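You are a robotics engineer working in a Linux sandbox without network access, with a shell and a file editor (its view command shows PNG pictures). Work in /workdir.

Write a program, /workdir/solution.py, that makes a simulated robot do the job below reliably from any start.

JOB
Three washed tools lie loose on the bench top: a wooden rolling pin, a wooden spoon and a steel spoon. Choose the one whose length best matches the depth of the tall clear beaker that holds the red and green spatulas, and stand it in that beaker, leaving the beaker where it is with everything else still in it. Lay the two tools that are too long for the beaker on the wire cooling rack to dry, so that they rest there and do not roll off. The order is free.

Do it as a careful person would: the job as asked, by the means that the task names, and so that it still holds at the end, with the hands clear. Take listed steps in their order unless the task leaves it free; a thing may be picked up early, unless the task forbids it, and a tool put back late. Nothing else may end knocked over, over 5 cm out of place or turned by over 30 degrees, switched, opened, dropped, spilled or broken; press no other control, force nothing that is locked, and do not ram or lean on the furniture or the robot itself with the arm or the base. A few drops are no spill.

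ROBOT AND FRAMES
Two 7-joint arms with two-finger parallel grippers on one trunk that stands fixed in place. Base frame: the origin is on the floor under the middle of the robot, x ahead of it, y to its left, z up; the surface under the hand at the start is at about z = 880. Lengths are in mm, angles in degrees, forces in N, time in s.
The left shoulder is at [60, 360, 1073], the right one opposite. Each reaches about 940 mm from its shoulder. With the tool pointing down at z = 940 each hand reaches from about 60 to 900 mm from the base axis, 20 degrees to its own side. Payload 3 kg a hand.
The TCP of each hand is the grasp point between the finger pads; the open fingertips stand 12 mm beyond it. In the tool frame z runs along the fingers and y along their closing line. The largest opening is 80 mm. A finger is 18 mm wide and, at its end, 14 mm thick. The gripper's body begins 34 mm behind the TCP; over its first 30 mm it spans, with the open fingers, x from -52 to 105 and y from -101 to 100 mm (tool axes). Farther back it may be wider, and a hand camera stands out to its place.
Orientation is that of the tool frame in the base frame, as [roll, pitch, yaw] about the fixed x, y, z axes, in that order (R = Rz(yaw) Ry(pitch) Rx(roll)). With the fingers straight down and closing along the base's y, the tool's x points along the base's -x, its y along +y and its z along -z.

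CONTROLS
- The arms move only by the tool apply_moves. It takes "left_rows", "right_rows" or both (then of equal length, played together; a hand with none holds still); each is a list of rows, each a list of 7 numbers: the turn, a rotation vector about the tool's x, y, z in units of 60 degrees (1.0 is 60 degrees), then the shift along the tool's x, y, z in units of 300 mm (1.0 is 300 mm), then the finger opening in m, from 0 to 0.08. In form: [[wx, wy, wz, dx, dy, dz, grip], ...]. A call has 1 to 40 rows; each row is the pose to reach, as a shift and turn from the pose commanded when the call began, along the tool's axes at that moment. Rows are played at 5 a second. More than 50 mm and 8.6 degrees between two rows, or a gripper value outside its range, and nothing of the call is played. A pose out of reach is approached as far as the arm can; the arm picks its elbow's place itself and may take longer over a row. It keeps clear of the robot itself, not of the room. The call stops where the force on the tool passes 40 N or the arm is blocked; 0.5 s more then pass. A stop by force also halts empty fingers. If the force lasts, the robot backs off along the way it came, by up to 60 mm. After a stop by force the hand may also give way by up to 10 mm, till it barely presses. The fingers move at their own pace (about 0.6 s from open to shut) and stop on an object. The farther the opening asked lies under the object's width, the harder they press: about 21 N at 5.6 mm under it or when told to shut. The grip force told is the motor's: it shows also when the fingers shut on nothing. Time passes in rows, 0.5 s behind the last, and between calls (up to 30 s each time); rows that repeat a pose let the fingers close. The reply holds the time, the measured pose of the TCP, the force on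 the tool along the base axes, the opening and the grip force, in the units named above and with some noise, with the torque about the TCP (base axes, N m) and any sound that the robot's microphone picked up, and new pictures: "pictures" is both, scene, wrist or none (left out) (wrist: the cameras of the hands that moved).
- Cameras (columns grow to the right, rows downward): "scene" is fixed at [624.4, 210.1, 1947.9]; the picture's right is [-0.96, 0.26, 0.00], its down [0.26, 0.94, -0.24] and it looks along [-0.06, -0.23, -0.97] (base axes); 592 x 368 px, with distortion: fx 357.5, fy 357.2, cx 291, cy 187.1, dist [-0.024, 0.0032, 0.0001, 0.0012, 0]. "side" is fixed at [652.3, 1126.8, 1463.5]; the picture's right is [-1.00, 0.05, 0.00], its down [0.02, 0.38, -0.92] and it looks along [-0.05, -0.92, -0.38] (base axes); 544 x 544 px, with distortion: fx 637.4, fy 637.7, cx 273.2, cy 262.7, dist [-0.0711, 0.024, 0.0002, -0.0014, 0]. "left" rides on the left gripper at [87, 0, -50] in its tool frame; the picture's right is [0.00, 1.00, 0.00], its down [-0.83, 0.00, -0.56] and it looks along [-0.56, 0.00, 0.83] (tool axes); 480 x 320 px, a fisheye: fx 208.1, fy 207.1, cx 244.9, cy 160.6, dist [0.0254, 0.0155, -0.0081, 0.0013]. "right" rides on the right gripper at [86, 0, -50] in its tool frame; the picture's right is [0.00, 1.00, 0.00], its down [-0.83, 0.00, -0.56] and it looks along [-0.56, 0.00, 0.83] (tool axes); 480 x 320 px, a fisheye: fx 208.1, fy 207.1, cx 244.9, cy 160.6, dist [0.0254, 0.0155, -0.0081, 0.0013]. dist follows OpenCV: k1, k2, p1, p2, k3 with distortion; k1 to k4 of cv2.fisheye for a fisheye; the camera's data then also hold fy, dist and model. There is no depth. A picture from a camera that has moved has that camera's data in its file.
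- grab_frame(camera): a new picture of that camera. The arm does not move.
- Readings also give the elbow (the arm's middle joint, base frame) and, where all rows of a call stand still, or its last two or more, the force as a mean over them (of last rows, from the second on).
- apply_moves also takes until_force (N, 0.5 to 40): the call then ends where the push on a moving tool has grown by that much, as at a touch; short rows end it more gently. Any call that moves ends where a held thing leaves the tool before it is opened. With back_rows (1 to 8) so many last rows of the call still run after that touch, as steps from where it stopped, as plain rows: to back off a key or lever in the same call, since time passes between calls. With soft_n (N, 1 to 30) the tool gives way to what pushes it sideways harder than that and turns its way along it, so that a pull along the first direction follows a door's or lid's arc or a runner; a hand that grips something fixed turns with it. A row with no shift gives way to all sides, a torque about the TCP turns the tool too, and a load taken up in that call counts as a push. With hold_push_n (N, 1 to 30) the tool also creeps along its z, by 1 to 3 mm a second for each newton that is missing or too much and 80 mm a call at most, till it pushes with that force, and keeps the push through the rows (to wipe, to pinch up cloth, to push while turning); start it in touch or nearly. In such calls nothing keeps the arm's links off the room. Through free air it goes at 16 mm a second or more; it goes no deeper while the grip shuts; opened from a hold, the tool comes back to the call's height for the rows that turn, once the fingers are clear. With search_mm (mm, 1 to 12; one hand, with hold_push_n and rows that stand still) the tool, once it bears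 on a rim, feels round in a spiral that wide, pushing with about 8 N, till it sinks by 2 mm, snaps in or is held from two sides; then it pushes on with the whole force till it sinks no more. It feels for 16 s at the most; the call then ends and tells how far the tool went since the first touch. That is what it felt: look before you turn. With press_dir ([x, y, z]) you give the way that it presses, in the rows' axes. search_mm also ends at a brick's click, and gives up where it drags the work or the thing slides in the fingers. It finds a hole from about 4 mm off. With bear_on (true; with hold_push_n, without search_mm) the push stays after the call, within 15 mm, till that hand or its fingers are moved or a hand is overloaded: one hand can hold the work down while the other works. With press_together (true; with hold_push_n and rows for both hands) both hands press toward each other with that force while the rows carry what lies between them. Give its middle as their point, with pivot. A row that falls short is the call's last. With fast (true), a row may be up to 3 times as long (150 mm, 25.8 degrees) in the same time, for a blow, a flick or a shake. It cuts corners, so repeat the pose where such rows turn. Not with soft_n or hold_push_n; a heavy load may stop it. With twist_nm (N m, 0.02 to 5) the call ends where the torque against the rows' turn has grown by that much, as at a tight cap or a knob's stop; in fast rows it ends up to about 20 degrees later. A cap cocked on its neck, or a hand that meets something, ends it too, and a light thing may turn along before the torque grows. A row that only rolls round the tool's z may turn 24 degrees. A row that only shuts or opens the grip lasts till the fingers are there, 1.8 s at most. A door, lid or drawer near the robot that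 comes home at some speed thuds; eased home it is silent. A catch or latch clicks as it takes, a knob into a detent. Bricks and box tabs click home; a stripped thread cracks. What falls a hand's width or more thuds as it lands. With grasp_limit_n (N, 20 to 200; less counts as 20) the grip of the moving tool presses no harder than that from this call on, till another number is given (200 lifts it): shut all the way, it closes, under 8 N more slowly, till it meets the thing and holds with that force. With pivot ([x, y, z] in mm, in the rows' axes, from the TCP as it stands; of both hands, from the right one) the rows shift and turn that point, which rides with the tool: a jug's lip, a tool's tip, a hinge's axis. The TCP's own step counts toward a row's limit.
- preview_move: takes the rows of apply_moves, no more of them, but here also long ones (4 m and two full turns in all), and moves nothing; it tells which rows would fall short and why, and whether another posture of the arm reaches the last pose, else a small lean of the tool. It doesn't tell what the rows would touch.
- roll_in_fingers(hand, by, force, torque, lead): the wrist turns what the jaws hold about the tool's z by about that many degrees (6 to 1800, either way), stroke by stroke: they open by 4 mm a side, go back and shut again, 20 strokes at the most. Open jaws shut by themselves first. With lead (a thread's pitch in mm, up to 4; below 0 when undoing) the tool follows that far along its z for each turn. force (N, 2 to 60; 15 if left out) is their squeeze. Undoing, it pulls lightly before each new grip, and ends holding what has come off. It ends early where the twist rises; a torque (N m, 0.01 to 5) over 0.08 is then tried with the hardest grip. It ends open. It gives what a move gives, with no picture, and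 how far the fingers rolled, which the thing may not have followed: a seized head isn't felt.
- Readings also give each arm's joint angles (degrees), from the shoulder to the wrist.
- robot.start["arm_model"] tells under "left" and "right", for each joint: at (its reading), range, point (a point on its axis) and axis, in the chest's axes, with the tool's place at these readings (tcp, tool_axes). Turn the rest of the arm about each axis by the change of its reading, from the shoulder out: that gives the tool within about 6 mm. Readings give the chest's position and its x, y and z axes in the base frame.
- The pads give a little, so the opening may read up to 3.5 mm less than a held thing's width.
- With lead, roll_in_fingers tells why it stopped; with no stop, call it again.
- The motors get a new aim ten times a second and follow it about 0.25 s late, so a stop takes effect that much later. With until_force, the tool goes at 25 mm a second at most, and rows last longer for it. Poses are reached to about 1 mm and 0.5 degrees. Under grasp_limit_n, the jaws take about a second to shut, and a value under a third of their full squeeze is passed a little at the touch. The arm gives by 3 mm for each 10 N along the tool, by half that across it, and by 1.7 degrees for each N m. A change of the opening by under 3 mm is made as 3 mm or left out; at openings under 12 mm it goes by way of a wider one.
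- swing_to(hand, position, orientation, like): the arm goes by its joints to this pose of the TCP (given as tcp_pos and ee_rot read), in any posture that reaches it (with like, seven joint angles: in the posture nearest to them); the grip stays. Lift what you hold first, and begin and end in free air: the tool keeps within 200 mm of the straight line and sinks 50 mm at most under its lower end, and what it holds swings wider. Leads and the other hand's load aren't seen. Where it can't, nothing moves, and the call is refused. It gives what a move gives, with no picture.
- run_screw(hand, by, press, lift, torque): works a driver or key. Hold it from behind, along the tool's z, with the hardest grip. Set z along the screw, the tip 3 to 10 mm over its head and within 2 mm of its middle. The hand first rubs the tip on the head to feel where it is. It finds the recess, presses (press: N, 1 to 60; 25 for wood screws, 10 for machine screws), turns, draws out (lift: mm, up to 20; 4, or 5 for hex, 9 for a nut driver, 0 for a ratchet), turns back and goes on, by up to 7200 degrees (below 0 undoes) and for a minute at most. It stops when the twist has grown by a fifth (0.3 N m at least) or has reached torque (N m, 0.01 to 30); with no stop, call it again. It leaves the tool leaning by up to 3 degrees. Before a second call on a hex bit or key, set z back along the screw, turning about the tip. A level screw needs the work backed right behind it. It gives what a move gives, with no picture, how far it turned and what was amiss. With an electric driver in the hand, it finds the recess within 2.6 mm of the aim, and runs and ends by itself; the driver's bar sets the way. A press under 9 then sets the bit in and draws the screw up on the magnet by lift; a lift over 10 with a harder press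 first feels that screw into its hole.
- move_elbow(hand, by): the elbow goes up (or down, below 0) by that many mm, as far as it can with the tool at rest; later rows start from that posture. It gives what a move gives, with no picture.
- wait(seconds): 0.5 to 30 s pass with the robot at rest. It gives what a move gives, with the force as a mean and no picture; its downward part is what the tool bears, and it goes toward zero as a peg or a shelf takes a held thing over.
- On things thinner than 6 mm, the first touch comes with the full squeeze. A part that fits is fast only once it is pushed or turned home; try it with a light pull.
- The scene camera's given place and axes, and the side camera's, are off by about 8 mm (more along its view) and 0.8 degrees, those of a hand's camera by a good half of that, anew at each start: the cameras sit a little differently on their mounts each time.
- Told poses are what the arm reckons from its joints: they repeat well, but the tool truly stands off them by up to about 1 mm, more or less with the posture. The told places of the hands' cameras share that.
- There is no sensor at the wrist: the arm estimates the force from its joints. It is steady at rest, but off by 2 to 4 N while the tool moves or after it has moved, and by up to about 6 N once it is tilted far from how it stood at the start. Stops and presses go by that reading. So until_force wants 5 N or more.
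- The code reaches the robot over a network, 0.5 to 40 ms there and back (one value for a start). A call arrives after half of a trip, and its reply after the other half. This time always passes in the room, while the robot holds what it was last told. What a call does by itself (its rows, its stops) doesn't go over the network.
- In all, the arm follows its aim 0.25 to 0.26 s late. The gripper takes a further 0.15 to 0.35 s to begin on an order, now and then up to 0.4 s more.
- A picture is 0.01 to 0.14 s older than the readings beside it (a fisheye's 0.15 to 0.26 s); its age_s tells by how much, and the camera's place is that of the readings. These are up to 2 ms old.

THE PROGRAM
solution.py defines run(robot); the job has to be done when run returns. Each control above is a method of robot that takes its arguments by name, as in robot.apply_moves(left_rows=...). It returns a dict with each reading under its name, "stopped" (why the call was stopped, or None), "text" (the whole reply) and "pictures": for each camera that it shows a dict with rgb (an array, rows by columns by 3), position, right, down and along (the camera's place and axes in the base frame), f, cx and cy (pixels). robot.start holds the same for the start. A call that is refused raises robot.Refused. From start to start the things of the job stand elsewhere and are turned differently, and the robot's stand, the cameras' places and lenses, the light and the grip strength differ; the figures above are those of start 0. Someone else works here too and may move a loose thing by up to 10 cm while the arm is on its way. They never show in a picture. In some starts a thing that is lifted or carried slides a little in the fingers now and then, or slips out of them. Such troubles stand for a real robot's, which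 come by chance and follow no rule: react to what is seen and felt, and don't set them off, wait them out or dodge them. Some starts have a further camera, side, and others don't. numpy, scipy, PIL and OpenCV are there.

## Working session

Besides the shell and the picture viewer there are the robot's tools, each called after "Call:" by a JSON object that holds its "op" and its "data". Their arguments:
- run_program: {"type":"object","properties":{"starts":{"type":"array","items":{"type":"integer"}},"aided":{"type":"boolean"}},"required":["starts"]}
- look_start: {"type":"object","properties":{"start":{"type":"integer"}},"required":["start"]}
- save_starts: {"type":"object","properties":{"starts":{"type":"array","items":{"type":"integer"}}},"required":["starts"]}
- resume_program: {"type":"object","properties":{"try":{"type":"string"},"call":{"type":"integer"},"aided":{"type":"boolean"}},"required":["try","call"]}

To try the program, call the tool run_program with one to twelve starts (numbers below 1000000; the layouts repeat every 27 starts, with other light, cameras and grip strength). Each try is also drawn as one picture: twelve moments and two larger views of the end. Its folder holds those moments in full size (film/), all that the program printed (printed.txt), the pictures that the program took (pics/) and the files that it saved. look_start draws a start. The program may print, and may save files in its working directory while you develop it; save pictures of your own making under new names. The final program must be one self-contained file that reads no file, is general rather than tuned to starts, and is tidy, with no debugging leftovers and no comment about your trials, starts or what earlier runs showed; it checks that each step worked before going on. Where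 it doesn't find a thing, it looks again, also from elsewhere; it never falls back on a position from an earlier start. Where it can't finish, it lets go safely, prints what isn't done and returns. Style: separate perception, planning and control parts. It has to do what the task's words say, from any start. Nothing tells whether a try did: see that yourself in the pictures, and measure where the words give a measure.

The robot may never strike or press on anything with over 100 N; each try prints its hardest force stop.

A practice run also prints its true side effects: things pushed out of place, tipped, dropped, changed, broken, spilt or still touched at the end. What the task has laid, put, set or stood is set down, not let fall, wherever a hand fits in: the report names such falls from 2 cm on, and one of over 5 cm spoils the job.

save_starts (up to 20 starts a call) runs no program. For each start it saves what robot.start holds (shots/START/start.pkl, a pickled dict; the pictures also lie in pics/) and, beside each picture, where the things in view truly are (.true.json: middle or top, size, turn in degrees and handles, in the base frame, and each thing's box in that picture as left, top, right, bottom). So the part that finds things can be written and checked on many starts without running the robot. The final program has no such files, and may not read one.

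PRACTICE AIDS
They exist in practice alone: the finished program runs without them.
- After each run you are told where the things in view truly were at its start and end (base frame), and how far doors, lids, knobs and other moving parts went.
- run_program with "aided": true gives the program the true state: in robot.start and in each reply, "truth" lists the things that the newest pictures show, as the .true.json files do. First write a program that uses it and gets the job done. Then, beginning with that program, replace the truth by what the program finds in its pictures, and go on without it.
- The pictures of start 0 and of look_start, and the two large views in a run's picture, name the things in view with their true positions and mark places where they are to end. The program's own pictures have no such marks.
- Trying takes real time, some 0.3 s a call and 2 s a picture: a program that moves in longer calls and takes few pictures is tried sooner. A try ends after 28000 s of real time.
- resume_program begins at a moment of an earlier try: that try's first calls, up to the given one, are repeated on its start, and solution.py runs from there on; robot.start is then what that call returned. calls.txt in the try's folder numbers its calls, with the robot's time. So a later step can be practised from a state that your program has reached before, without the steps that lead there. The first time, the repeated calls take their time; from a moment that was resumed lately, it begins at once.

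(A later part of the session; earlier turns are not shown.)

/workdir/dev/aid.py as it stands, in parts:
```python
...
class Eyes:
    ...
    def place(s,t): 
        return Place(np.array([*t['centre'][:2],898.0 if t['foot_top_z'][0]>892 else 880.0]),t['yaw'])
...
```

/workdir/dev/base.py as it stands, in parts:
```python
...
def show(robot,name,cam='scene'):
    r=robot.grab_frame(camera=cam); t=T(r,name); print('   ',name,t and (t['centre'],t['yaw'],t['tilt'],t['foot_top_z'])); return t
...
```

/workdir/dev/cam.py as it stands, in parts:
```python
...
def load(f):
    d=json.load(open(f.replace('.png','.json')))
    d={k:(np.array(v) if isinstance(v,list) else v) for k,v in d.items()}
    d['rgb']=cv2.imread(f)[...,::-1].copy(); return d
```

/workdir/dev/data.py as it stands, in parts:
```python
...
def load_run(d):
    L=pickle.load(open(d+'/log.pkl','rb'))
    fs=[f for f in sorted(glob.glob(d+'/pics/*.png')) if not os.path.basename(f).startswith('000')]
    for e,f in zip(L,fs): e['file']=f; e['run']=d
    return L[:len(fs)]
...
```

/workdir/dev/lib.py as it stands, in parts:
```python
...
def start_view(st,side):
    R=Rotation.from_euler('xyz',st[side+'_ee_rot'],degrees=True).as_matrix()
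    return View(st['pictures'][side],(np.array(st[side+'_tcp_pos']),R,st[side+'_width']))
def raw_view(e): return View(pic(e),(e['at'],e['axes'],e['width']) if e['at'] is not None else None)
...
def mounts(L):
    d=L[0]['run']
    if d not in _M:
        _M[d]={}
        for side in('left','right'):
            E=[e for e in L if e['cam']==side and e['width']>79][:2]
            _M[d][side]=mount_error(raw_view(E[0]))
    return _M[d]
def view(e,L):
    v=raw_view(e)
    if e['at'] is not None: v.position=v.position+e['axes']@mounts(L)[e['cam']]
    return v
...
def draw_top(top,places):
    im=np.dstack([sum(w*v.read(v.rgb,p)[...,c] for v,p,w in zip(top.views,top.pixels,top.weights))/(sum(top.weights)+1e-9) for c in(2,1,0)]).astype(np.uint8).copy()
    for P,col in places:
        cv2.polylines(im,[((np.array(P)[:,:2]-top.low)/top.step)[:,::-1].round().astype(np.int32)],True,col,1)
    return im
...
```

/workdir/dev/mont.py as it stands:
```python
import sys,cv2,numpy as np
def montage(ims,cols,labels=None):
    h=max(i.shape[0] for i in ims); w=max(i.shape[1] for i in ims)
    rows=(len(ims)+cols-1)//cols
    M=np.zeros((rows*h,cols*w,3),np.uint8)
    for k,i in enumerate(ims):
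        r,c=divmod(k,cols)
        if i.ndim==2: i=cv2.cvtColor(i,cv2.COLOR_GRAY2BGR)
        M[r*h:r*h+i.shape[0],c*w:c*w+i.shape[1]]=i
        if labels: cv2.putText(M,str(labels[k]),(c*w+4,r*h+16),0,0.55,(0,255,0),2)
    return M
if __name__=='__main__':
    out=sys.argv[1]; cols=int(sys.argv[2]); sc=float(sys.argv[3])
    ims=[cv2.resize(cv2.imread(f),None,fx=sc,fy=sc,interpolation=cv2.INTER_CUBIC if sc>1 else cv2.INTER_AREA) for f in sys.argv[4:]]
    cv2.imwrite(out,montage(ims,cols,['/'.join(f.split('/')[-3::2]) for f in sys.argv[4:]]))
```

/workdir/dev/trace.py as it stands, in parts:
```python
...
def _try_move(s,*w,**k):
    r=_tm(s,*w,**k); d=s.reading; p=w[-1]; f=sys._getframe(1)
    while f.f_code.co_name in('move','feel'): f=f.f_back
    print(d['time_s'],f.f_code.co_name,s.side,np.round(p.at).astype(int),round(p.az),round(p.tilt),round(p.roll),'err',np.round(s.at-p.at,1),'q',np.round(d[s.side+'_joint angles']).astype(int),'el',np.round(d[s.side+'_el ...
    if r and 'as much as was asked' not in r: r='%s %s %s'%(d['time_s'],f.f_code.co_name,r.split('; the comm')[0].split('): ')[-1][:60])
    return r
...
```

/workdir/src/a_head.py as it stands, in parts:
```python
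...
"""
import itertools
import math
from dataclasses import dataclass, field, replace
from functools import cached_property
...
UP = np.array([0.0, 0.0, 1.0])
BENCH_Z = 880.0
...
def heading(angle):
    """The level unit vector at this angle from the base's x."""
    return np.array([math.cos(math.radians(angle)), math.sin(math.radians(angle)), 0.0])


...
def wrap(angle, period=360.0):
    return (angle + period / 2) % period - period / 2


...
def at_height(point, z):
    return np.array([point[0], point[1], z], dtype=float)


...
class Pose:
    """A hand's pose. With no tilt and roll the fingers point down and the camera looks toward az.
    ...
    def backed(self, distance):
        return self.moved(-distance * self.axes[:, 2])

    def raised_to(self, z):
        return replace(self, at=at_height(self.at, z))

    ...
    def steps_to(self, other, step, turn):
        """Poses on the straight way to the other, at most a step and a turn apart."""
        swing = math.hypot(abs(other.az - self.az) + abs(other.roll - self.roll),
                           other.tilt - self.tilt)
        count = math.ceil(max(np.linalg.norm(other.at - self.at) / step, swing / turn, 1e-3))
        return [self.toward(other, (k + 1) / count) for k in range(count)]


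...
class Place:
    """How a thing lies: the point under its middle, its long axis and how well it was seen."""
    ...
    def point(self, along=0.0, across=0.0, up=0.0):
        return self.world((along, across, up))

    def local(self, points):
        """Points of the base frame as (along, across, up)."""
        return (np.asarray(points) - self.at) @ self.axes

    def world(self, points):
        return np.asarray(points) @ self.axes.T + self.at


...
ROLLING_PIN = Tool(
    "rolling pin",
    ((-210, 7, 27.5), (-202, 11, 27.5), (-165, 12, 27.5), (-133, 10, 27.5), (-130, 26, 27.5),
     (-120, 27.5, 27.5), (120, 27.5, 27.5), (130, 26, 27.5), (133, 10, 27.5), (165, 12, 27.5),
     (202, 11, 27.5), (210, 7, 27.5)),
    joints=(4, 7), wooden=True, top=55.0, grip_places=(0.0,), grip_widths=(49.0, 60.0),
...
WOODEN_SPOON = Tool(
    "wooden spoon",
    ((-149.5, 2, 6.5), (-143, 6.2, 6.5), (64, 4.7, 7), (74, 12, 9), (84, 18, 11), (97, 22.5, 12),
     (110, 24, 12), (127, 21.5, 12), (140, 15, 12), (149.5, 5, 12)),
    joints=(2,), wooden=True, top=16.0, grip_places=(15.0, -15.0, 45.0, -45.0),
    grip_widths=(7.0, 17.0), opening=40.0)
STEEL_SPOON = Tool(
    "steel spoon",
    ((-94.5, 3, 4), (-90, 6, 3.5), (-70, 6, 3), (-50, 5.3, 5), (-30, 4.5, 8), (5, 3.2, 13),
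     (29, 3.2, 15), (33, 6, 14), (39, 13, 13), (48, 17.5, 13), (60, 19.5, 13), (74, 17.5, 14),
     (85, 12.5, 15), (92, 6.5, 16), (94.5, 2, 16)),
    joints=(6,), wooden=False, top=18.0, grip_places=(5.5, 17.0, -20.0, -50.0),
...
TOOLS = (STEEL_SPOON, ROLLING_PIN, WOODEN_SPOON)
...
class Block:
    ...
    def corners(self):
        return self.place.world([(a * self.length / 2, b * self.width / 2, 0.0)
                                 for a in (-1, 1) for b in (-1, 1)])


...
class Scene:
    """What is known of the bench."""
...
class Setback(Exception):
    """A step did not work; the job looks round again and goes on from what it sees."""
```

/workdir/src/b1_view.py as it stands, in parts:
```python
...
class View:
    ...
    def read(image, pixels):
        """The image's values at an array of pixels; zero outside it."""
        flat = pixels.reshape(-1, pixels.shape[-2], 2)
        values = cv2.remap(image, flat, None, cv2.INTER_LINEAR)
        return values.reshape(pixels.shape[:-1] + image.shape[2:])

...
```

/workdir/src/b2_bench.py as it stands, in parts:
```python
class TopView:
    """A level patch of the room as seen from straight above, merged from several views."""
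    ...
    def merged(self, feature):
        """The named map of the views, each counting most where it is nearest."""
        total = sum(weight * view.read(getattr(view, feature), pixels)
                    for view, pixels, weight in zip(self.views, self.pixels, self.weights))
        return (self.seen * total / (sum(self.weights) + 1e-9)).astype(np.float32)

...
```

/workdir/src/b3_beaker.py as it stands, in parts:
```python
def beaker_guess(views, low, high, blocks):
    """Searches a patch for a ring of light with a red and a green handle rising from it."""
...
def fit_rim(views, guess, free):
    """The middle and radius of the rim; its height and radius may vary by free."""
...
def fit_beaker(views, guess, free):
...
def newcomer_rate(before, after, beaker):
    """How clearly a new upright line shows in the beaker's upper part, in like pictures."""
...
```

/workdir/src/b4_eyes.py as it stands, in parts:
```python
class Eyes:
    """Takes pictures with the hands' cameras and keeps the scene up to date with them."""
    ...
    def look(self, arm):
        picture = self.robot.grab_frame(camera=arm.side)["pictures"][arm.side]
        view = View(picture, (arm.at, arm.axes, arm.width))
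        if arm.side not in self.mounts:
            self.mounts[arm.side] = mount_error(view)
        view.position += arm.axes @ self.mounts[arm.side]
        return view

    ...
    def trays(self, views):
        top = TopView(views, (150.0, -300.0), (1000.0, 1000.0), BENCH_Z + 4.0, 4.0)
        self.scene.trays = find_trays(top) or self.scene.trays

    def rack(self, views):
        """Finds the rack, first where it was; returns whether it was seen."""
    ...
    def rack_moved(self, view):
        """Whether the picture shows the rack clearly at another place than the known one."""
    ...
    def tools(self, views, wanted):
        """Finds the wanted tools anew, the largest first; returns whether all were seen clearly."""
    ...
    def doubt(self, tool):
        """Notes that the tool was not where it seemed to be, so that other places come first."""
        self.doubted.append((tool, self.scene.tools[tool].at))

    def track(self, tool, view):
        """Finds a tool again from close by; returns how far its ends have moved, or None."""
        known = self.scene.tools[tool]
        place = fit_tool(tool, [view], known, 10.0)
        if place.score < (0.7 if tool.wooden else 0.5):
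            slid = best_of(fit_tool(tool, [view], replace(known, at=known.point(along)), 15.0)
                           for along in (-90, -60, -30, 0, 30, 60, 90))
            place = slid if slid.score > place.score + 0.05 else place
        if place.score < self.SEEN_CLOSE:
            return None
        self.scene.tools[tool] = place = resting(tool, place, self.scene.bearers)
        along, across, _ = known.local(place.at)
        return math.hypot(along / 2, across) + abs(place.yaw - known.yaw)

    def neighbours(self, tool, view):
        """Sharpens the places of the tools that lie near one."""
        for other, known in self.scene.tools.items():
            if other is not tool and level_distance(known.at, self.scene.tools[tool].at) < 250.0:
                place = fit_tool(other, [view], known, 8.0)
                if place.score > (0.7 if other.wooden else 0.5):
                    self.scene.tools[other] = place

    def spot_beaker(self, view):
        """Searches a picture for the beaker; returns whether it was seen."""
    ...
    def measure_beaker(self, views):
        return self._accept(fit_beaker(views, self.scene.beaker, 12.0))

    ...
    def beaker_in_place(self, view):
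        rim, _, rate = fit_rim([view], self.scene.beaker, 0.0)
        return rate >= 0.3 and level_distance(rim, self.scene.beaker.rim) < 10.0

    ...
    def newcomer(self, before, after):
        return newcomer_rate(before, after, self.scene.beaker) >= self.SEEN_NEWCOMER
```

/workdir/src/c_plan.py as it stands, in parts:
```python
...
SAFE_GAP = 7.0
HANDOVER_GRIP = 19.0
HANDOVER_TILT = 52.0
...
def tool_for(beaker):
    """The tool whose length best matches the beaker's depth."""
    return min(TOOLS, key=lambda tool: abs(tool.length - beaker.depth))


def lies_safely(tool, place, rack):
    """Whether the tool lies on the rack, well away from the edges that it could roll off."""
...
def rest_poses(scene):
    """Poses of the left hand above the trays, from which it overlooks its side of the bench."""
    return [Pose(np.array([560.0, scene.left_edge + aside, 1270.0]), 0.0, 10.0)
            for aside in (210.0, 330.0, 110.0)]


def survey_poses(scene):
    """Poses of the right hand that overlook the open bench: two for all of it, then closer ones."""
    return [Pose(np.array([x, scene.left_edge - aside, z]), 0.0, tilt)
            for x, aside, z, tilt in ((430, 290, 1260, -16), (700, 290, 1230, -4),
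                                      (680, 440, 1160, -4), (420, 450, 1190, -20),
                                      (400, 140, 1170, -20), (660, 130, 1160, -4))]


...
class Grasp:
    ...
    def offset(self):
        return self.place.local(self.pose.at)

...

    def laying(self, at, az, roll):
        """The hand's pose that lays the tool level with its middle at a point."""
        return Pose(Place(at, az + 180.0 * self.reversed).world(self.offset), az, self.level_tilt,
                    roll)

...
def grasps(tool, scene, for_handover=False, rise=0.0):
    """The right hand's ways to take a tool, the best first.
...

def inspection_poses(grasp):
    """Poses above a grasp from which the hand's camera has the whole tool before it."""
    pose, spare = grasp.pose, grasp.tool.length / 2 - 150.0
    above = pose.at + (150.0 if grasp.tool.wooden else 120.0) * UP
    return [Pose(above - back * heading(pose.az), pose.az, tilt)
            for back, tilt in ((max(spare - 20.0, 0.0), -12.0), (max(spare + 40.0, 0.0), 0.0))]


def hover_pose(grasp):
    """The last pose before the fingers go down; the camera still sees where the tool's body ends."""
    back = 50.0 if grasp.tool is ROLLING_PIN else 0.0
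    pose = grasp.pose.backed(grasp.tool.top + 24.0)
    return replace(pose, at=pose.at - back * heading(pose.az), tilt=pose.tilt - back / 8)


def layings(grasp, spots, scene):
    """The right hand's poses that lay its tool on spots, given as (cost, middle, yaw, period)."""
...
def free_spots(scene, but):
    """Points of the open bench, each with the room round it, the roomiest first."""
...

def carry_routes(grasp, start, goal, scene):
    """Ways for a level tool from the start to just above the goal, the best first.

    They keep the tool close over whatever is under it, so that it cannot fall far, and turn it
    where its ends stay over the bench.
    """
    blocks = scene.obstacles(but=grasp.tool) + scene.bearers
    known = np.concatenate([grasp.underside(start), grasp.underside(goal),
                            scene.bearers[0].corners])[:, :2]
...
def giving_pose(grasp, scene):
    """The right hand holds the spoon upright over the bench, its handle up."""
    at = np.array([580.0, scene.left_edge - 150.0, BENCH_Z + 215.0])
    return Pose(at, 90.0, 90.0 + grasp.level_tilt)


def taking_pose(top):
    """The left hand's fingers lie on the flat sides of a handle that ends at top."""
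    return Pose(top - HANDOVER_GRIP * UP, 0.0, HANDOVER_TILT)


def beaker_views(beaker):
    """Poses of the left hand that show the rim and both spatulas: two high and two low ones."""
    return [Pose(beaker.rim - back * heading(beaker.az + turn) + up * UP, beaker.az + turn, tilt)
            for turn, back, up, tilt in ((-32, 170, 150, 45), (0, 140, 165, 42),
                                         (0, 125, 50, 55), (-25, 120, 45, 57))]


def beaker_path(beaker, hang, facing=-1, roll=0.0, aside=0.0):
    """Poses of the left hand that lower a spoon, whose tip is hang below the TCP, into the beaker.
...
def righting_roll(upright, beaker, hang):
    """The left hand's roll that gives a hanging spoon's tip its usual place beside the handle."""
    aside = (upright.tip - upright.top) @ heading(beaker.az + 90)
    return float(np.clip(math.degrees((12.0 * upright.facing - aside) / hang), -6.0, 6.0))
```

```bash
cd /workdir && cp src/d_control.py dev/d_control_old.txt && cat > src/d_control.py <<'EOF'


# --------------------------------------------------------------------------------------------
# Control
# --------------------------------------------------------------------------------------------


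class Arm:
    """Moves one hand along poses; readings holds the robot's latest reply for both hands."""

    ROWS_PER_CALL, PREVIEW_ROWS = 20, 40

    def __init__(self, robot, side, readings):
        self.robot, self.side, self.readings = robot, side, readings
        self.opening = 80.0
        turn = Rotation.from_matrix(self.axes @ np.diag([-1.0, 1.0, -1.0]))
        az, roll, pitch = turn.as_euler("ZXY", degrees=True)
        self.pose = Pose(self.at, az, -pitch, roll)

    @property
    def at(self):
        return np.array(self.readings[self.side + "_tcp_pos"], dtype=float)

    @property
    def axes(self):
        angles = self.readings[self.side + "_ee_rot"]
        return Rotation.from_euler("xyz", angles, degrees=True).as_matrix()

    @property
    def width(self):
        return float(self.readings[self.side + "_width"])

    @property
    def joints(self):
        return list(self.readings[self.side + "_joint angles"])

    @property
    def holding(self):
        return self.opening == 0 and self.width >= 1.0

    def check_hold(self):
        if not self.holding:
            raise Setback(f"it slipped out of the {self.side} hand")

    def _steps(self, waypoints, step, turn):
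        return [pose for a, b in zip((self.pose, *waypoints), waypoints)
                for pose in a.steps_to(b, step, turn)]

    def _rows(self, poses):
        at, axes = self.at, self.axes
        rows = []
        for pose in poses:
            turn = Rotation.from_matrix(axes.T @ pose.axes).as_rotvec(degrees=True)
            shift = axes.T @ (pose.at - at)
            rows.append([float(v) for v in (*turn / 60, *shift / 300, self.opening / 1000)])
        return {self.side + "_rows": rows}

    def _miss(self, pose):
        turn = Rotation.from_matrix(self.axes.T @ pose.axes).magnitude()
        return np.linalg.norm(pose.at - self.at) + 150.0 * turn

    def can_reach(self, *waypoints):
        steps = self._steps(waypoints, 250.0, 45.0)
        try:
            reply = self.robot.preview_move(**self._rows(steps[-self.PREVIEW_ROWS:]))
        except self.robot.Refused:
            return False
        return "every row is in reach" in reply["text"]

    def try_move(self, *waypoints, step=40.0, turn=7.5, **stops):
        """Follows the waypoints and returns why it stopped short, or None."""
        steps = self._steps(waypoints, step, turn)
        steps.append(steps[-1])
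        while steps:
            part, steps = steps[:self.ROWS_PER_CALL], steps[self.ROWS_PER_CALL:]
            self.readings.update(self.robot.apply_moves(**self._rows(part), **stops))
            self.pose = replace(min([self.pose] + part, key=self._miss), at=self.at)
            if self.readings["stopped"] or self._miss(part[-1]) > 15.0:
                return self.readings["stopped"] or f"the {self.side} hand fell short"
        self.pose = waypoints[-1]
        return None

    def move(self, *waypoints, **options):
        stopped = self.try_move(*waypoints, **options)
        if stopped:
            raise Setback(stopped)

    def feel(self, *waypoints, step=3.0, force=6.0):
        """Moves gently and returns whether the hand, or what it holds, touched something."""
        stopped = self.try_move(*waypoints, step=step, until_force=force)
        if stopped and "force" not in stopped:
            raise Setback(stopped)
        return bool(stopped)

    def take_posture(self, joints):
        """Brings the joints back near these angles, if they have strayed; for free air."""
        if np.abs(np.subtract(joints, self.joints)).max() > 12.0:
            angles = Rotation.from_matrix(self.pose.axes).as_euler("xyz", degrees=True)
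            with contextlib.suppress(self.robot.Refused):
                self.readings.update(self.robot.swing_to(
                    hand=self.side, position=self.pose.at.tolist(), orientation=angles.tolist(),
                    like=joints))

    def grip(self, opening):
        """Sets the opening and waits for the fingers."""
        self.opening = opening
        rows = [[0.0] * 6 + [opening / 1000]] * 4
        self.readings.update(self.robot.apply_moves(**{self.side + "_rows": rows}))


class Job:
    """Does the task tool by tool, and looks at the bench again after every step."""

    ROUNDS = 30
    RISES = (0.0, 9.0, 0.0, -9.0)

    def __init__(self, robot):
        self.troubles = (Setback, robot.Refused)
        self.scene = Scene()
        self.eyes = Eyes(robot, self.scene)
        readings = dict(robot.start)
        self.left, self.right = Arm(robot, "left", readings), Arm(robot, "right", readings)
        self.postures = {}
        self.beaker_before = []
        self.short = self.grasp = None
        self.standing = self.maybe_standing = False
        self.setbacks, self.empty_grips = Counter(), Counter()

    def run(self):
        for _ in range(self.ROUNDS):
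            try:
                self.look_round()
                if not self.waiting():
                    return
                self.work_on(self.next_tool())
            except self.troubles as trouble:
                print(f"Setback: {trouble}")
            self.clear_hands()
            if self.setbacks[None] > 2:
                return

    def waiting(self):
        """The tools that are not known to be in their places."""
        scene = self.scene
        return [tool for tool in TOOLS
                if not (self.standing if tool is self.short else
                        tool in scene.tools and lies_safely(tool, scene.tools[tool], scene.rack))]

    def next_tool(self):
        seen = [tool for tool in self.waiting() if tool in self.scene.tools]
        if not seen:
            self.give_up("a tool is nowhere in view")
        return min(seen, key=lambda tool: self.setbacks[tool] // 3
                   + is_cramped(tool, self.scene, tool is self.short))

    def give_up(self, reason):
        """Ends a round in which a search found nothing; a few of those end the job."""
        self.setbacks[None] += 1
        self.eyes.doubted.clear()
        raise Setback(reason)

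    def work_on(self, tool):
        self.setbacks[tool] += 1
        if tool is not self.short:
            self.shift(tool, rack_layings)
        elif self.reachable_grasp(tool, None):
            self.stand_in_beaker(tool)
        else:
            self.shift(tool, bench_layings)

    # Looking

    def look_from(self, arm, pose):
        arm.move(pose)
        return self.eyes.look(arm)

    def look_round(self):
        if not self.scene.trays:
            self.eyes.trays([self.look_from(self.left, pose)
                             for pose in rest_poses(self.scene)[:2]])
        if not self.short:
            self.find_beaker()
            self.short = tool_for(self.scene.beaker)
        if self.maybe_standing:
            self.look_into_beaker()
        self.survey()

    def survey(self):
        """Looks over the bench, from more places while the rack or a tool is not seen clearly."""
        wanted = [tool for tool in TOOLS if not (tool is self.short and self.standing)]
        self.right.opening = 80.0
        views = [self.look_from(self.left, rest_poses(self.scene)[0])]
        for k, pose in enumerate(survey_poses(self.scene)):
            if self.right.try_move(pose) is None and k == 0:
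                self.right.take_posture(self.postures.setdefault("right", self.right.joints))
            views.append(self.eyes.look(self.right))
            if k > 0 and self.eyes.rack(views) and self.eyes.tools(views, wanted):
                return
        if not self.scene.rack:
            self.give_up("the rack is nowhere in view")
        self.eyes.tools(views, wanted)

    def sight_beaker(self):
        """Finds the beaker from afar and measures it from above; returns those pictures."""
        arm = self.left
        for pose in rest_poses(self.scene):
            if self.eyes.spot_beaker(self.look_from(arm, pose)):
                views = [self.look_from(arm, pose) for pose in beaker_views(self.scene.beaker)[:2]]
                if self.eyes.measure_beaker(views):
                    return views
        return self.give_up("the beaker is nowhere in view")

    def find_beaker(self):
        views = self.sight_beaker()
        poses = beaker_views(self.scene.beaker)
        self.beaker_before = [(pose, self.look_from(self.left, pose)) for pose in poses[2:]]
        self.left.move(poses[1])
        self.eyes.measure_beaker(views + [view for _, view in self.beaker_before])

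    def look_into_beaker(self):
        """Compares the beaker with how it looked at first, to tell whether the tool is in it."""
        arm, above = self.left, beaker_views(self.scene.beaker)[1]
        arm.opening = 80.0
        arm.move(above)
        self.standing = any(self.eyes.newcomer(before, self.look_from(arm, pose))
                            for pose, before in self.beaker_before)
        self.maybe_standing = False
        arm.move(above)

    # Taking and laying with the right hand

    def reachable_grasp(self, tool, layings_of):
        """The best grasp from which one of the layings is in reach; without any, for a handover."""
        rise = self.RISES[self.empty_grips[tool] % len(self.RISES)]
        options = [grasp for grasp in grasps(tool, self.scene, not layings_of, rise)
                   if grasp.room > 0.0]
        for grasp in varied(options)[:12]:
            there = (inspection_poses(grasp)[0], grasp.pose)
            if self.right.can_reach(*there):
                goals = (layings_of(grasp, self.scene)[:10] if layings_of
                         else [giving_pose(grasp, self.scene)])
                if any(self.right.can_reach(*there, goal) for goal in goals):
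                    return grasp
        return None

    def aim(self, tool, layings_of):
        """Brings the open fingers over a tool, following it if it moves; returns the grasp."""
        arm, moved = self.right, math.inf
        for _ in range(6):
            grasp = self.reachable_grasp(tool, layings_of)
            if grasp is None:
                raise Setback(f"no grasp on the {tool.name} is in reach")
            arm.opening = grasp.opening
            if moved > 20.0 or abs(grasp.pose.az - arm.pose.az) > 60.0:
                moved = self.inspect(grasp)
                continue
            arm.move(hover_pose(grasp), step=30.0)
            moved = self.eyes.track(tool, self.eyes.look(arm))
            if moved < 5.0:
                return grasp.following(self.scene.tools[tool])
            arm.move(arm.pose.backed(70.0))
            moved = math.inf
        raise Setback(f"the {tool.name} does not keep still")

    def inspect(self, grasp):
        """Looks at a tool from close by and returns how far it is from where it seemed to be."""
        for pose in inspection_poses(grasp):
            self.right.try_move(pose)
            view = self.eyes.look(self.right)
            moved = self.eyes.track(grasp.tool, view)
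            if moved < math.inf:
                self.eyes.neighbours(grasp.tool, view)
                return moved
        self.eyes.doubt(grasp.tool)
        raise Setback(f"the {grasp.tool.name} is not where it seemed to be")

    def pick(self, tool, layings_of):
        arm, grasp = self.right, self.aim(tool, layings_of)
        arm.move(grasp.pose.backed(tool.top + 16.0), step=20.0)
        if arm.feel(grasp.pose.backed(6.0), step=5.0, force=8.0):
            self.empty_grips[tool] += 1
            raise Setback(f"the fingers met something over the {tool.name}")
        arm.feel(grasp.pose, step=1.5)
        arm.grip(0.0)
        if not tool.grip_widths[0] <= arm.width <= tool.grip_widths[1]:
            self.empty_grips[tool] += 1
            arm.grip(grasp.opening)
            raise Setback(f"the fingers did not shut on the {tool.name}")
        self.grasp = replace(grasp, pose=arm.pose)
        return self.grasp

    def carry(self, grasp, goals):
        """Takes the held tool to just above the first goal that is in reach, and returns that."""
        arm = self.right
        for goal in goals[:25]:
            if not arm.can_reach(goal):
                continue
            for route in carry_routes(grasp, arm.pose, goal, self.scene)[:6]:
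                if arm.can_reach(*route, goal):
                    for pose in route:
                        arm.move(pose, step=12.0 if grasp.tool is ROLLING_PIN else 18.0, turn=5.0)
                        arm.check_hold()
                    return goal
        raise Setback(f"no place for the {grasp.tool.name} is in reach")

    def set_down(self, arm, z, opening):
        """Lowers a hand till what it holds is borne, at about this height, and lets go."""
        for _ in range(3):
            if not arm.feel(arm.pose.raised_to(z - 12.0), step=2.0):
                raise Setback("nothing bore the tool where it was to lie")
            if arm.at[2] < z + 7.0:
                break
        arm.move(arm.pose.moved(0.7 * UP))
        arm.grip(opening)

    def shift(self, tool, layings_of):
        """Takes a tool and lays it in the best of the layings."""
        grasp = self.pick(tool, layings_of)
        goal = self.carry(grasp, layings_of(grasp, self.scene))
        if self.eyes.rack_moved(self.eyes.look(self.right)):
            goal = self.carry(grasp, layings_of(grasp, self.scene))
        self.set_down(self.right, goal.at[2], grasp.release_opening)

    # Standing a tool in the beaker

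    def stand_in_beaker(self, tool):
        self.hand_over(self.pick(tool, None))
        self.maybe_standing = True
        if not self.eyes.beaker_in_place(self.look_from(self.left,
                                                        beaker_views(self.scene.beaker)[1])):
            self.sight_beaker()
        self.lower_into_beaker(tool)

    def hand_over(self, grasp):
        """Turns the tool upright and passes it to the left hand, which takes its handle's end."""
        left, right = self.left, self.right
        giver = giving_pose(grasp, self.scene)
        right.move(right.pose.raised_to(BENCH_Z + 90.0), step=15.0)
        right.move(Pose(at_height(giver.at, BENCH_Z + 150.0), giver.az), giver, step=30.0)
        taker = taking_pose(grasp.handle_end(giver))
        left.opening = 44.0
        left.move(taker.backed(130.0).moved(30.0 * UP))
        for _ in range(3):
            view = self.look_from(left, taker.backed(55.0))
            right.check_hold()
            upright = self.eyes.upright(view, grasp.tool, Pose(right.at, 0.0), grasp.offset[0], True)
            taker = taking_pose(upright.top) if upright else taker
            left.move(taker.backed(35.0), taker, step=10.0)
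            left.grip(0.0)
            if left.holding and left.width < 7.0:
                break
            left.grip(44.0)
        else:
            raise Setback("the left hand did not get hold of the handle")
        right.grip(30.0)
        right.move(giver.backed(40.0), step=10.0)
        right.move(giver.backed(110.0).moved(60.0 * UP))
        left.check_hold()

    def lower_into_beaker(self, tool):
        """Feels the hanging tool down to the beaker's floor, past what stands there, and lets go."""
        arm, beaker, hang = self.left, self.scene.beaker, tool.length - HANDOVER_GRIP
        above = beaker_path(beaker, hang)[0]
        arm.move(arm.pose.raised_to(above.at[2]), above, step=20.0)
        for aside in (0.0, 7.0, 14.0, -4.0):
            arm.check_hold()
            frame = replace(arm.pose, tilt=arm.pose.tilt - HANDOVER_TILT)
            upright = self.eyes.upright(self.eyes.look(arm), tool, frame,
                                        HANDOVER_GRIP - tool.length / 2, False)
            lean = (upright.facing, righting_roll(upright, beaker, hang)) if upright else ()
            first, *way = beaker_path(beaker, hang, *lean, aside=aside)
            arm.move(first, step=10.0)
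            arm.feel(*way, step=4.0)
            if arm.at[2] < way[-1].at[2] + 15.0:
                arm.check_hold()
                arm.grip(14.0)
                return
            arm.move(*[pose for pose in way[::-1] if pose.at[2] > arm.at[2]], above, step=10.0)
        raise Setback(f"the {tool.name} does not go down in the beaker")

    # Letting go

    def clear_hands(self):
        """Sets down whatever a hand still holds, and takes both hands out of the way."""
        left, right = self.left, self.right
        steps = [self.withdraw_left, self.put_back, self.withdraw_right]
        if left.holding and right.holding:
            left.grip(44.0)
        elif left.holding:
            steps = [self.withdraw_right, self.lay_from_left, self.withdraw_left]
        for step in steps:
            try:
                step()
            except self.troubles as trouble:
                print(f"Setback: {trouble}")

    def withdraw_left(self):
        arm, rest = self.left, rest_poses(self.scene)[0]
        if np.linalg.norm(arm.at - rest.at) > 20.0:
            arm.move(arm.pose.backed(60.0).moved(10.0 * UP), step=10.0)
            arm.opening = arm.opening if arm.holding else 80.0
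            arm.move(arm.pose.raised_to(max(arm.at[2], BENCH_Z + 300.0)), rest)

    def withdraw_right(self):
        arm = self.right
        if arm.at[2] < BENCH_Z + 150.0:
            arm.move(arm.pose.backed(70.0), step=10.0)
            arm.move(arm.pose.raised_to(BENCH_Z + 200.0))
        arm.move(parking_pose(self.scene))

    def put_back(self):
        """Lays what the right hand holds where it was taken or, failing that, where it is."""
        arm, grasp = self.right, self.grasp
        if not arm.holding:
            return
        with contextlib.suppress(Setback):
            arm.move(replace(arm.pose, tilt=grasp.level_tilt))
            self.carry(grasp, [grasp.pose])
        self.set_down(arm, grasp.pose.at[2], grasp.release_opening)

    def lay_from_left(self):
        """Lays the tool that hangs from the left hand on the open bench."""
        arm = self.left
        arm.move(arm.pose.raised_to(max(arm.at[2], BENCH_Z + 370.0)), step=15.0)
        for pose in left_layings(self.short, self.scene):
            if arm.can_reach(pose.raised_to(arm.at[2]), pose):
                arm.move(pose.raised_to(arm.at[2]), pose.moved(40.0 * UP), step=25.0)
                self.set_down(arm, pose.at[2], 30.0)
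                return


def run(robot):
    job = Job(robot)
    job.run()
    for tool in job.waiting():
        print(f"Not done: the {tool.name} is not known to be in its place.")
EOF
python3 - <<'EOF'
import re
p='/workdir/src/a_head.py'; s=open(p).read()
s=s.replace("import itertools\nimport math\n","import contextlib\nimport itertools\nimport math\nfrom collections import Counter\n")
open(p,'w').write(s)
p='/workdir/src/b4_eyes.py'; s=open(p).read()
s=s.replace('returns how far its ends have moved, or None."""','returns how far it has moved, infinite if unseen."""')
s=s.replace("""        if place.score < self.SEEN_CLOSE:
            return None""","""        if place.score < self.SEEN_CLOSE:
            return math.inf""")
open(p,'w').write(s)
p='/workdir/src/c_plan.py'; s=open(p).read()
s=s.replace('''    def laying(self, at, az, roll):''','''    def following(self, place):
        """The same grasp on the tool after a small shift."""
        pose = replace(self.pose, at=at_height(place.world(self.offset), self.pose.at[2]),
                       az=self.pose.az + wrap(place.yaw - self.place.yaw))
        return replace(self, place=place, pose=pose)

    def handle_end(self, pose):
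        """Where the end of the tool's handle is, with the hand at a pose."""
        end = self.place.point(-self.tool.length / 2, up=self.tool.profile[0][2])
        return pose.at + pose.axes @ self.pose.axes.T @ (end - self.pose.at)

    def laying(self, at, az, roll):''')
s=s.replace('''def inspection_poses(grasp):''','''def varied(options):
    """The grasps without those that are much like a better one."""
    kinds = {}
    for grasp in options:
        pose = grasp.pose
        kinds.setdefault((round(pose.az), round(pose.tilt / 10), round(pose.roll / 15)), grasp)
    return list(kinds.values())


def is_cramped(tool, scene, for_handover):
    """Whether the hand has little room at the tool, so that another had better go first."""
    options = grasps(tool, scene, for_handover)
    return not options or options[0].room < SAFE_GAP


def inspection_poses(grasp):''')
s=s.replace('''def survey_poses(scene):''','''def parking_pose(scene):
    """The right hand waits high over its own side of the bench."""
    return Pose(np.array([450.0, scene.left_edge - 380.0, 1220.0]), 0.0, -10.0)


def survey_poses(scene):''')
s=s.replace('''def carry_routes(''','''def left_layings(tool, scene):
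    """Poses in which the left hand has the tool that hangs from it nearly level on the bench."""
    return [Pose(spot + (tool.length / 2 - HANDOVER_GRIP) * heading(az) + 16.0 * UP, az,
                 HANDOVER_TILT - 86.0)
            for spot, _ in free_spots(scene, tool)[:12] for az in (-45.0, -90.0, 0.0)]


def carry_routes(''')
open(p,'w').write(s)
EOF
cat > dev/log.py <<'EOF'


import pickle, sys, time as _time
LOG=[]; TRUTH={}; TRACE=open('trace.txt','w')
_KEY={ROLLING_PIN:'rolling pin',WOODEN_SPOON:'wooden spoon',STEEL_SPOON:'spoon'}
_T=[0.0]
def _say(*a): print(_T[0],*a,file=TRACE,flush=True)
def _caller(skip):
    f=sys._getframe(2)
    while f.f_code.co_name in skip or f.f_code.co_name.startswith('<'): f=f.f_back
    return f
def _r(v,n=0): return np.round(v,n).astype(int if n==0 else float).tolist()
def _err(name,p,period=360):
    t=TRUTH.get(name)
    if not t: return ''
    c=t.get('centre',t.get('top')); l=Place(np.array([*c[:2],880.]),t['yaw']).local(p.at)
    return 'err %s'%_r([l[0],l[1],wrap(p.yaw-t['yaw'],period)],1)
def _pl(p): return '%s yaw %.0f p %.0f s %.2f'%(_r(p.at),p.yaw,p.pitch,p.score)
_tm=Arm.try_move
def _try_move(s,*w,**k):
    r=_tm(s,*w,**k); d=s.readings; p=w[-1]; _T[0]=d['time_s']; f=_caller(('move','feel','look_from'))
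    _say('M',f.f_code.co_name,s.side[0],_r(p.at),round(p.az),round(p.tilt),round(p.roll),'e',_r(s.at-p.at),'q',_r(s.joints),'F',_r(d[s.side+'_ft_force']),'w',s.width,r or '')
    if r and 'as much as was asked' not in r: r='%s %s %s'%(d['time_s'],f.f_code.co_name,r.split('; the comm')[0].split('): ')[-1][:60])
    return r
Arm.try_move=_try_move
_gr=Arm.grip
def _grip(s,o):
    _gr(s,o); _T[0]=s.readings['time_s']; _say('G',s.side[0],o,'w',s.width)
Arm.grip=_grip
_cr=Arm.can_reach
def _can(s,*w):
    r=_cr(s,*w)
    if not r: _say('X',_caller(()).f_code.co_name,s.side[0],_r(w[-1].at),round(w[-1].az),round(w[-1].tilt),round(w[-1].roll))
    return r
Arm.can_reach=_can
class _Rob:
    def __init__(s,r): s._r=r
    def __getattr__(s,n): return getattr(s._r,n)
    def grab_frame(s,**k):
        r=s._r.grab_frame(**k); s.last=r
        for t in r.get('truth') or []: TRUTH[t['name']]=t
        return r
_lk=Eyes.look
def _look(s,arm):
    v=_lk(s,arm); r=s.robot.last; f=_caller(('look_from',))
    LOG.append(dict(cam=arm.side,tag=f.f_code.co_name,line=f.f_lineno,pic={k:x for k,x in r['pictures'][arm.side].items() if k!='rgb'},T=dict(TRUTH),seen={t['name'] for t in r.get('truth') or []},at=arm.at,axes=arm.axes,width=arm.width,t=_T[0],pose=(arm.pose.at,arm.pose.az,arm.pose.tilt,arm.pose.roll),mount=s.mounts[arm.side]))
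    pickle.dump(LOG,open('log.pkl','wb')); _say('L',len(LOG)-1,arm.side[0],f.f_code.co_name)
    return v
Eyes.look=_look
def _wrap(name,show):
    old=getattr(Eyes,name)
    def new(s,*a):
        t=_time.process_time(); r=old(s,*a); _say('E',name,show(s,r,*a),'cpu %.1f'%(_time.process_time()-t)); return r
    setattr(Eyes,name,new)
def _bk(s):
    b=s.scene.beaker
    if not b: return ''
    t=TRUTH.get('tool beaker')
    return '%s r %.1f az %.1f s %.2f %s'%(_r(b.rim,1),b.radius,b.az,b.score,'err %s'%_r(b.rim[:2]-t['centre'][:2],1) if t else '')
_wrap('trays',lambda s,r,*a:'edge %.0f'%s.scene.left_edge)
_wrap('rack',lambda s,r,*a:'%s %s'%(r,s.scene.rack and _pl(s.scene.rack)+' '+_err('rack',s.scene.rack,180)))
_wrap('rack_moved',lambda s,r,*a:'%s %s'%(r,_pl(s.scene.rack)))
_wrap('tools',lambda s,r,*a:'%s '%r+' | '.join('%s %s %s'%(t.name[:3],_pl(p),_err(_KEY[t],p,t.period)) for t,p in s.scene.tools.items()))
_wrap('track',lambda s,r,t,v:'%s moved %.1f %s %s'%(t.name[:3],r,_pl(s.scene.tools[t]),_err(_KEY[t],s.scene.tools[t],t.period)))
for _n in('spot_beaker','measure_beaker','beaker_in_place'): _wrap(_n,lambda s,r,*a:'%s %s'%(r,_bk(s)))
_wrap('upright',lambda s,r,v,t,f,*a:r and 'top %s tip %s facing %d s %.2f'%(_r(r.top-f.at,1),_r(r.tip-f.at,1),r.facing,r.score))
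_wrap('newcomer',lambda s,r,b,a:'%s %.2f'%(r,newcomer_rate(b,a,s.scene.beaker)))
_run=run
def run(robot):
    _run(_Rob(robot)); print('time',_T[0])
EOF
cat > dev/build.sh <<'EOF'
cd /workdir; cat src/a_head.py src/b1_view.py src/b2_bench.py src/b3_beaker.py src/b4_eyes.py src/c_plan.py src/d_control.py > solution.py
if [ "$1" = log ]; then cat dev/log.py >> solution.py; fi
python3 -c "import ast;ast.parse(open('solution.py').read())"; python3 -m pyflakes solution.py 2>/dev/null | head
EOF
sh dev/build.sh log; cat dev/data.py; awk 'length>100' src/*.py
```

```text
import pickle,glob,cv2,numpy as np,os,json
def load_run(d):
    L=pickle.load(open(d+'/log.pkl','rb'))
    fs=[f for f in sorted(glob.glob(d+'/pics/*.png')) if not os.path.basename(f).startswith('000')]
    for e,f in zip(L,fs): e['file']=f; e['run']=d
    return L[:len(fs)]
def pic(e):
    p=dict(e['pic']); p['rgb']=cv2.imread(e['file'])[...,::-1].copy(); return p
    """The last pose before the fingers go down; the camera still sees where the tool's body ends."""
            upright = self.eyes.upright(view, grasp.tool, Pose(right.at, 0.0), grasp.offset[0], True)
        """Feels the hanging tool down to the beaker's floor, past what stands there, and lets go."""
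```

Call:
{"op": "run_program", "data": {"starts": [0], "aided": true}}

```text
start 0: the program ran to its end; ended at 34 s after 31 calls; force stops 0; side effects: none; picture: runs/012_start0/film.png
truly, at the start (base frame, mm): spoon middle [450.0, -45.0, 889.0], turned -90.0 degrees; beaker top [890.0, 253.0, 884.0], turned -90.0 degrees; rolling pin middle [492.0, -436.0, 908.0], turned -9.0 degrees; rack top [739.0, -159.0, 898.0], turned -20.0 degrees; wooden spoon middle [343.0, -118.0, 888.0], turned -98.0 degrees; raw croissant middle [686.0, 148.0, 908.0]; raw croissant middle [573.0, 271.0, 908.0]; raw croissant middle [476.0, 164.0, 907.0]; large baking tray middle [486.0, 289.0, 893.0], turned 1.0 degrees; stiff baking liner middle [486.0, 289.0, 882.0], turned 1.0 degrees; spatula middle [866.0, 285.0, 1008.0], turned -60.0 degrees; raw croissant middle [410.0, 295.0, 909.0]; raw croissant middle [664.0, 414.0, 911.0]; spatula middle [911.0, 220.0, 1008.0], turned 122.0 degrees; raw croissant middle [503.0, 410.0, 907.0]; tool beaker middle [890.0, 253.0, 966.0], turned -90.0 degrees
truly, at the end (base frame, mm): spoon middle [450.0, -45.0, 889.0], turned -90.0 degrees; beaker top [890.0, 253.0, 884.0], turned -90.0 degrees; rolling pin middle [492.0, -436.0, 908.0], turned -9.0 degrees; rack top [739.0, -159.0, 898.0], turned -20.0 degrees; wooden spoon middle [343.0, -118.0, 888.0], turned -98.0 degrees; raw croissant middle [573.0, 271.0, 908.0]; raw croissant middle [503.0, 410.0, 907.0]; raw croissant middle [476.0, 164.0, 907.0]; large baking tray middle [486.0, 289.0, 893.0], turned 1.0 degrees; raw croissant middle [410.0, 295.0, 909.0]; stiff baking liner middle [486.0, 289.0, 882.0], turned 1.0 degrees; raw croissant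 middle [664.0, 414.0, 911.0]; raw croissant middle [686.0, 148.0, 908.0]; spatula middle [866.0, 285.0, 1008.0], turned -60.0 degrees
Setback: the beaker is nowhere in view
Setback: the beaker is nowhere in view
Setback: the beaker is nowhere in view
Not done: the steel spoon is not known to be in its place.
Not done: the rolling pin is not known to be in its place.
Not done: the wooden spoon is not known to be in its place.
time 34.3
```

```bash
cd /workdir && head -24 runs/012_start0/trace.txt | cut -c1-170; python3 dev/mont.py /tmp/m.png 3 1 $(ls runs/012_start0/pics/*left.png | sed -n '2,6p')
```

```text
2.1 M look_round l [560, 360, 1270] 0 10 0 e [0, 0, 0] q [6, -17, -5, 110, -2, 76, 1] F [1, -1, -1] w 80.0 
2.1 L 0 l look_round
3.9 M look_round l [560, 480, 1270] 0 10 0 e [0, 0, 0] q [1, -14, -14, 107, -1, 77, -12] F [-2, 0, 1] w 80.0 
3.9 L 1 l look_round
3.9 E trays edge 69 cpu 0.0
5.9 M sight_beaker l [560, 279, 1270] 0 10 0 e [0, -1, 0] q [8, -15, 1, 109, -2, 77, 10] F [0, 0, -2] w 80.0 
5.9 L 2 l sight_beaker
5.9 E spot_beaker False  cpu 0.2
7.4 M sight_beaker l [560, 399, 1270] 0 10 0 e [0, 1, 0] q [4, -16, -7, 110, -1, 77, -3] F [1, -4, -2] w 80.0 
7.4 L 3 l sight_beaker
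7.4 E spot_beaker False  cpu 0.2
9.6 M sight_beaker l [560, 179, 1270] 0 10 0 e [1, -1, -2] q [12, -11, 9, 104, -2, 77, 20] F [0, -1, -1] w 80.0 
9.6 L 4 l sight_beaker
9.6 E spot_beaker False  cpu 0.2
11.8 M withdraw_left l [550, 179, 1339] 0 10 0 e [-1, 1, 1] q [12, -9, 9, 92, -2, 88, 20] F [0, 1, -2] w 80.0 
13.6 M withdraw_left l [560, 279, 1270] 0 10 0 e [1, 0, 0] q [8, -15, 2, 109, -1, 77, 10] F [1, -3, -1] w 80.0 
14.7 M withdraw_right r [450, -311, 1220] 0 -10 0 e [0, 0, 0] q [0, -23, 5, 119, 3, 94, 5] F [1, -1, 2] w 80.0 
15.6 M sight_beaker l [560, 279, 1270] 0 10 0 e [0, 0, 0] q [8, -15, 2, 109, -1, 77, 10] F [2, -3, 0] w 80.0 
15.6 L 5 l sight_beaker
15.6 E spot_beaker False  cpu 0.2
17.3 M sight_beaker l [560, 399, 1270] 0 10 0 e [0, 0, 0] q [3, -16, -6, 110, -1, 77, -3] F [0, -3, -1] w 80.0 
17.3 L 6 l sight_beaker
17.3 E spot_beaker False  cpu 0.2
19.6 M sight_beaker l [560, 179, 1270] 0 10 0 e [0, 0, 1] q [11, -11, 9, 104, -2, 78, 20] F [0, -2, -2] w 80.0 
```

View /tmp/m.png

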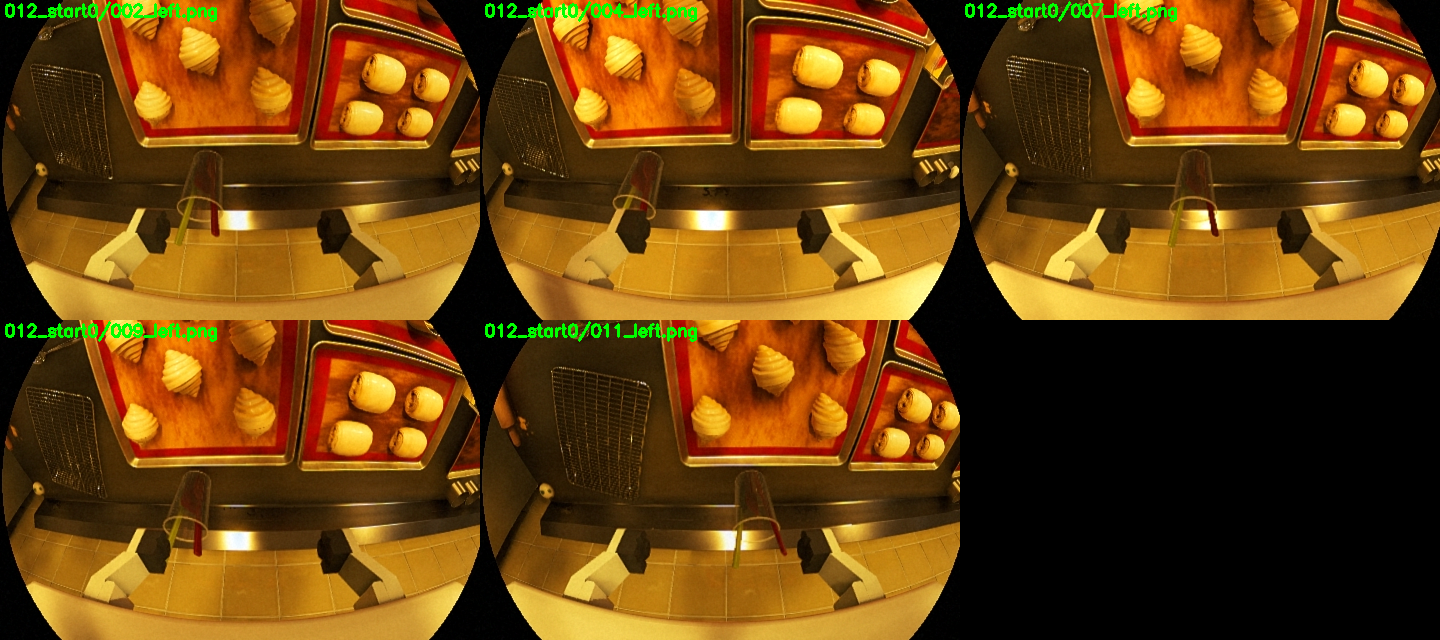

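```bash
cd /workdir && cat > /tmp/t1.py <<'EOF'
exec(open('/workdir/dev/lib.py').read())
L=load_run('/workdir/runs/012_start0')
V=[view(e,L) for e in L[:5]]
sc=Scene(); ey=Eyes(None,sc); ey.trays(V[:2])
for b in sc.trays: print(np.round(b.place.at),round(b.place.yaw,1),round(b.length),round(b.width),np.round(b.corners[:,:2]).tolist())
for v in V:
    g=beaker_guess([v], (450.0, -300.0), (1060.0, 800.0), sc.trays)
    f=fit_beaker([v],g,0.0)
    print(np.round(g.rim),g.az,round(g.score,2),'|',np.round(f.rim),round(f.az),round(f.score,2),round(fit_rim([v],g,0)[2],2))
EOF
python3 /tmp/t1.py
```

```text
Traceback (most recent call last):
  File "/tmp/t1.py", line 3, in <module>
    V=[view(e,L) for e in L[:5]]
       ~~~~^^^^^
  File "<string>", line 26, in view
  File "<string>", line 22, in mounts
IndexError: list index out of range
```

```bash
cd /workdir && python3 - <<'EOF'
p='dev/lib.py'; s=open(p).read()
s=s.replace("    if e['at'] is not None: v.position=v.position+e['axes']@mounts(L)[e['cam']]","    if e['at'] is not None: v.position=v.position+e['axes']@(e['mount'] if 'mount' in e else mounts(L)[e['cam']])")
open(p,'w').write(s)
EOF
python3 /tmp/t1.py
```

```text
[756. 571. 880.] -64.2 919 405 [[373.0, 897.0], [738.0, 1073.0], [773.0, 69.0], [1138.0, 246.0]]
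[756. 571. 880.] -64.2 849 335 [[420.0, 880.0], [722.0, 1026.0], [790.0, 116.0], [1091.0, 262.0]]
[ 534.  264. 1052.] 37.5 0.45 | [ 534.  262. 1052.] 31 0.35 0.35
[ 471.  618. 1052.] 7.5 0.42 | [ 471.  616. 1052.] 10 0.22 0.22
[ 543.  465. 1052.] -67.5 0.47 | [ 542.  465. 1052.] -55 0.35 0.35
[ 471.  558. 1052.] 15.0 0.44 | [ 469.  556. 1052.] 12 0.24 0.24
[ 534.  192. 1052.] 30.0 0.52 | [ 531.  191. 1052.] 28 0.33 0.33
```

```bash
cd /workdir && cat > /tmp/t2.py <<'EOF'
exec(open('/workdir/dev/lib.py').read())
L=load_run('/workdir/runs/012_start0')
V=[view(e,L) for e in L[:2]]
ims=[]
def show(V):
    top = TopView(V, (100.0, -300.0), (1000.0, 1000.0), BENCH_Z + 4.0, 4.0)
    im=draw_top(top,[]); red=top.merged("redness")>0.5
    im2=im.copy(); im2[red]=(255,255,0)
    return np.hstack([im,im2])
ims.append(show(V))
for s in (0,3,9,14,20):
    st=pickle.load(open(f'/workdir/shots/{s}/start.pkl','rb'))
    ims.append(show([start_view(st,'left')]))
cv2.imwrite('/tmp/m.png',montage(ims,2))
EOF
python3 /tmp/t2.py
```

```text
(no output)
```

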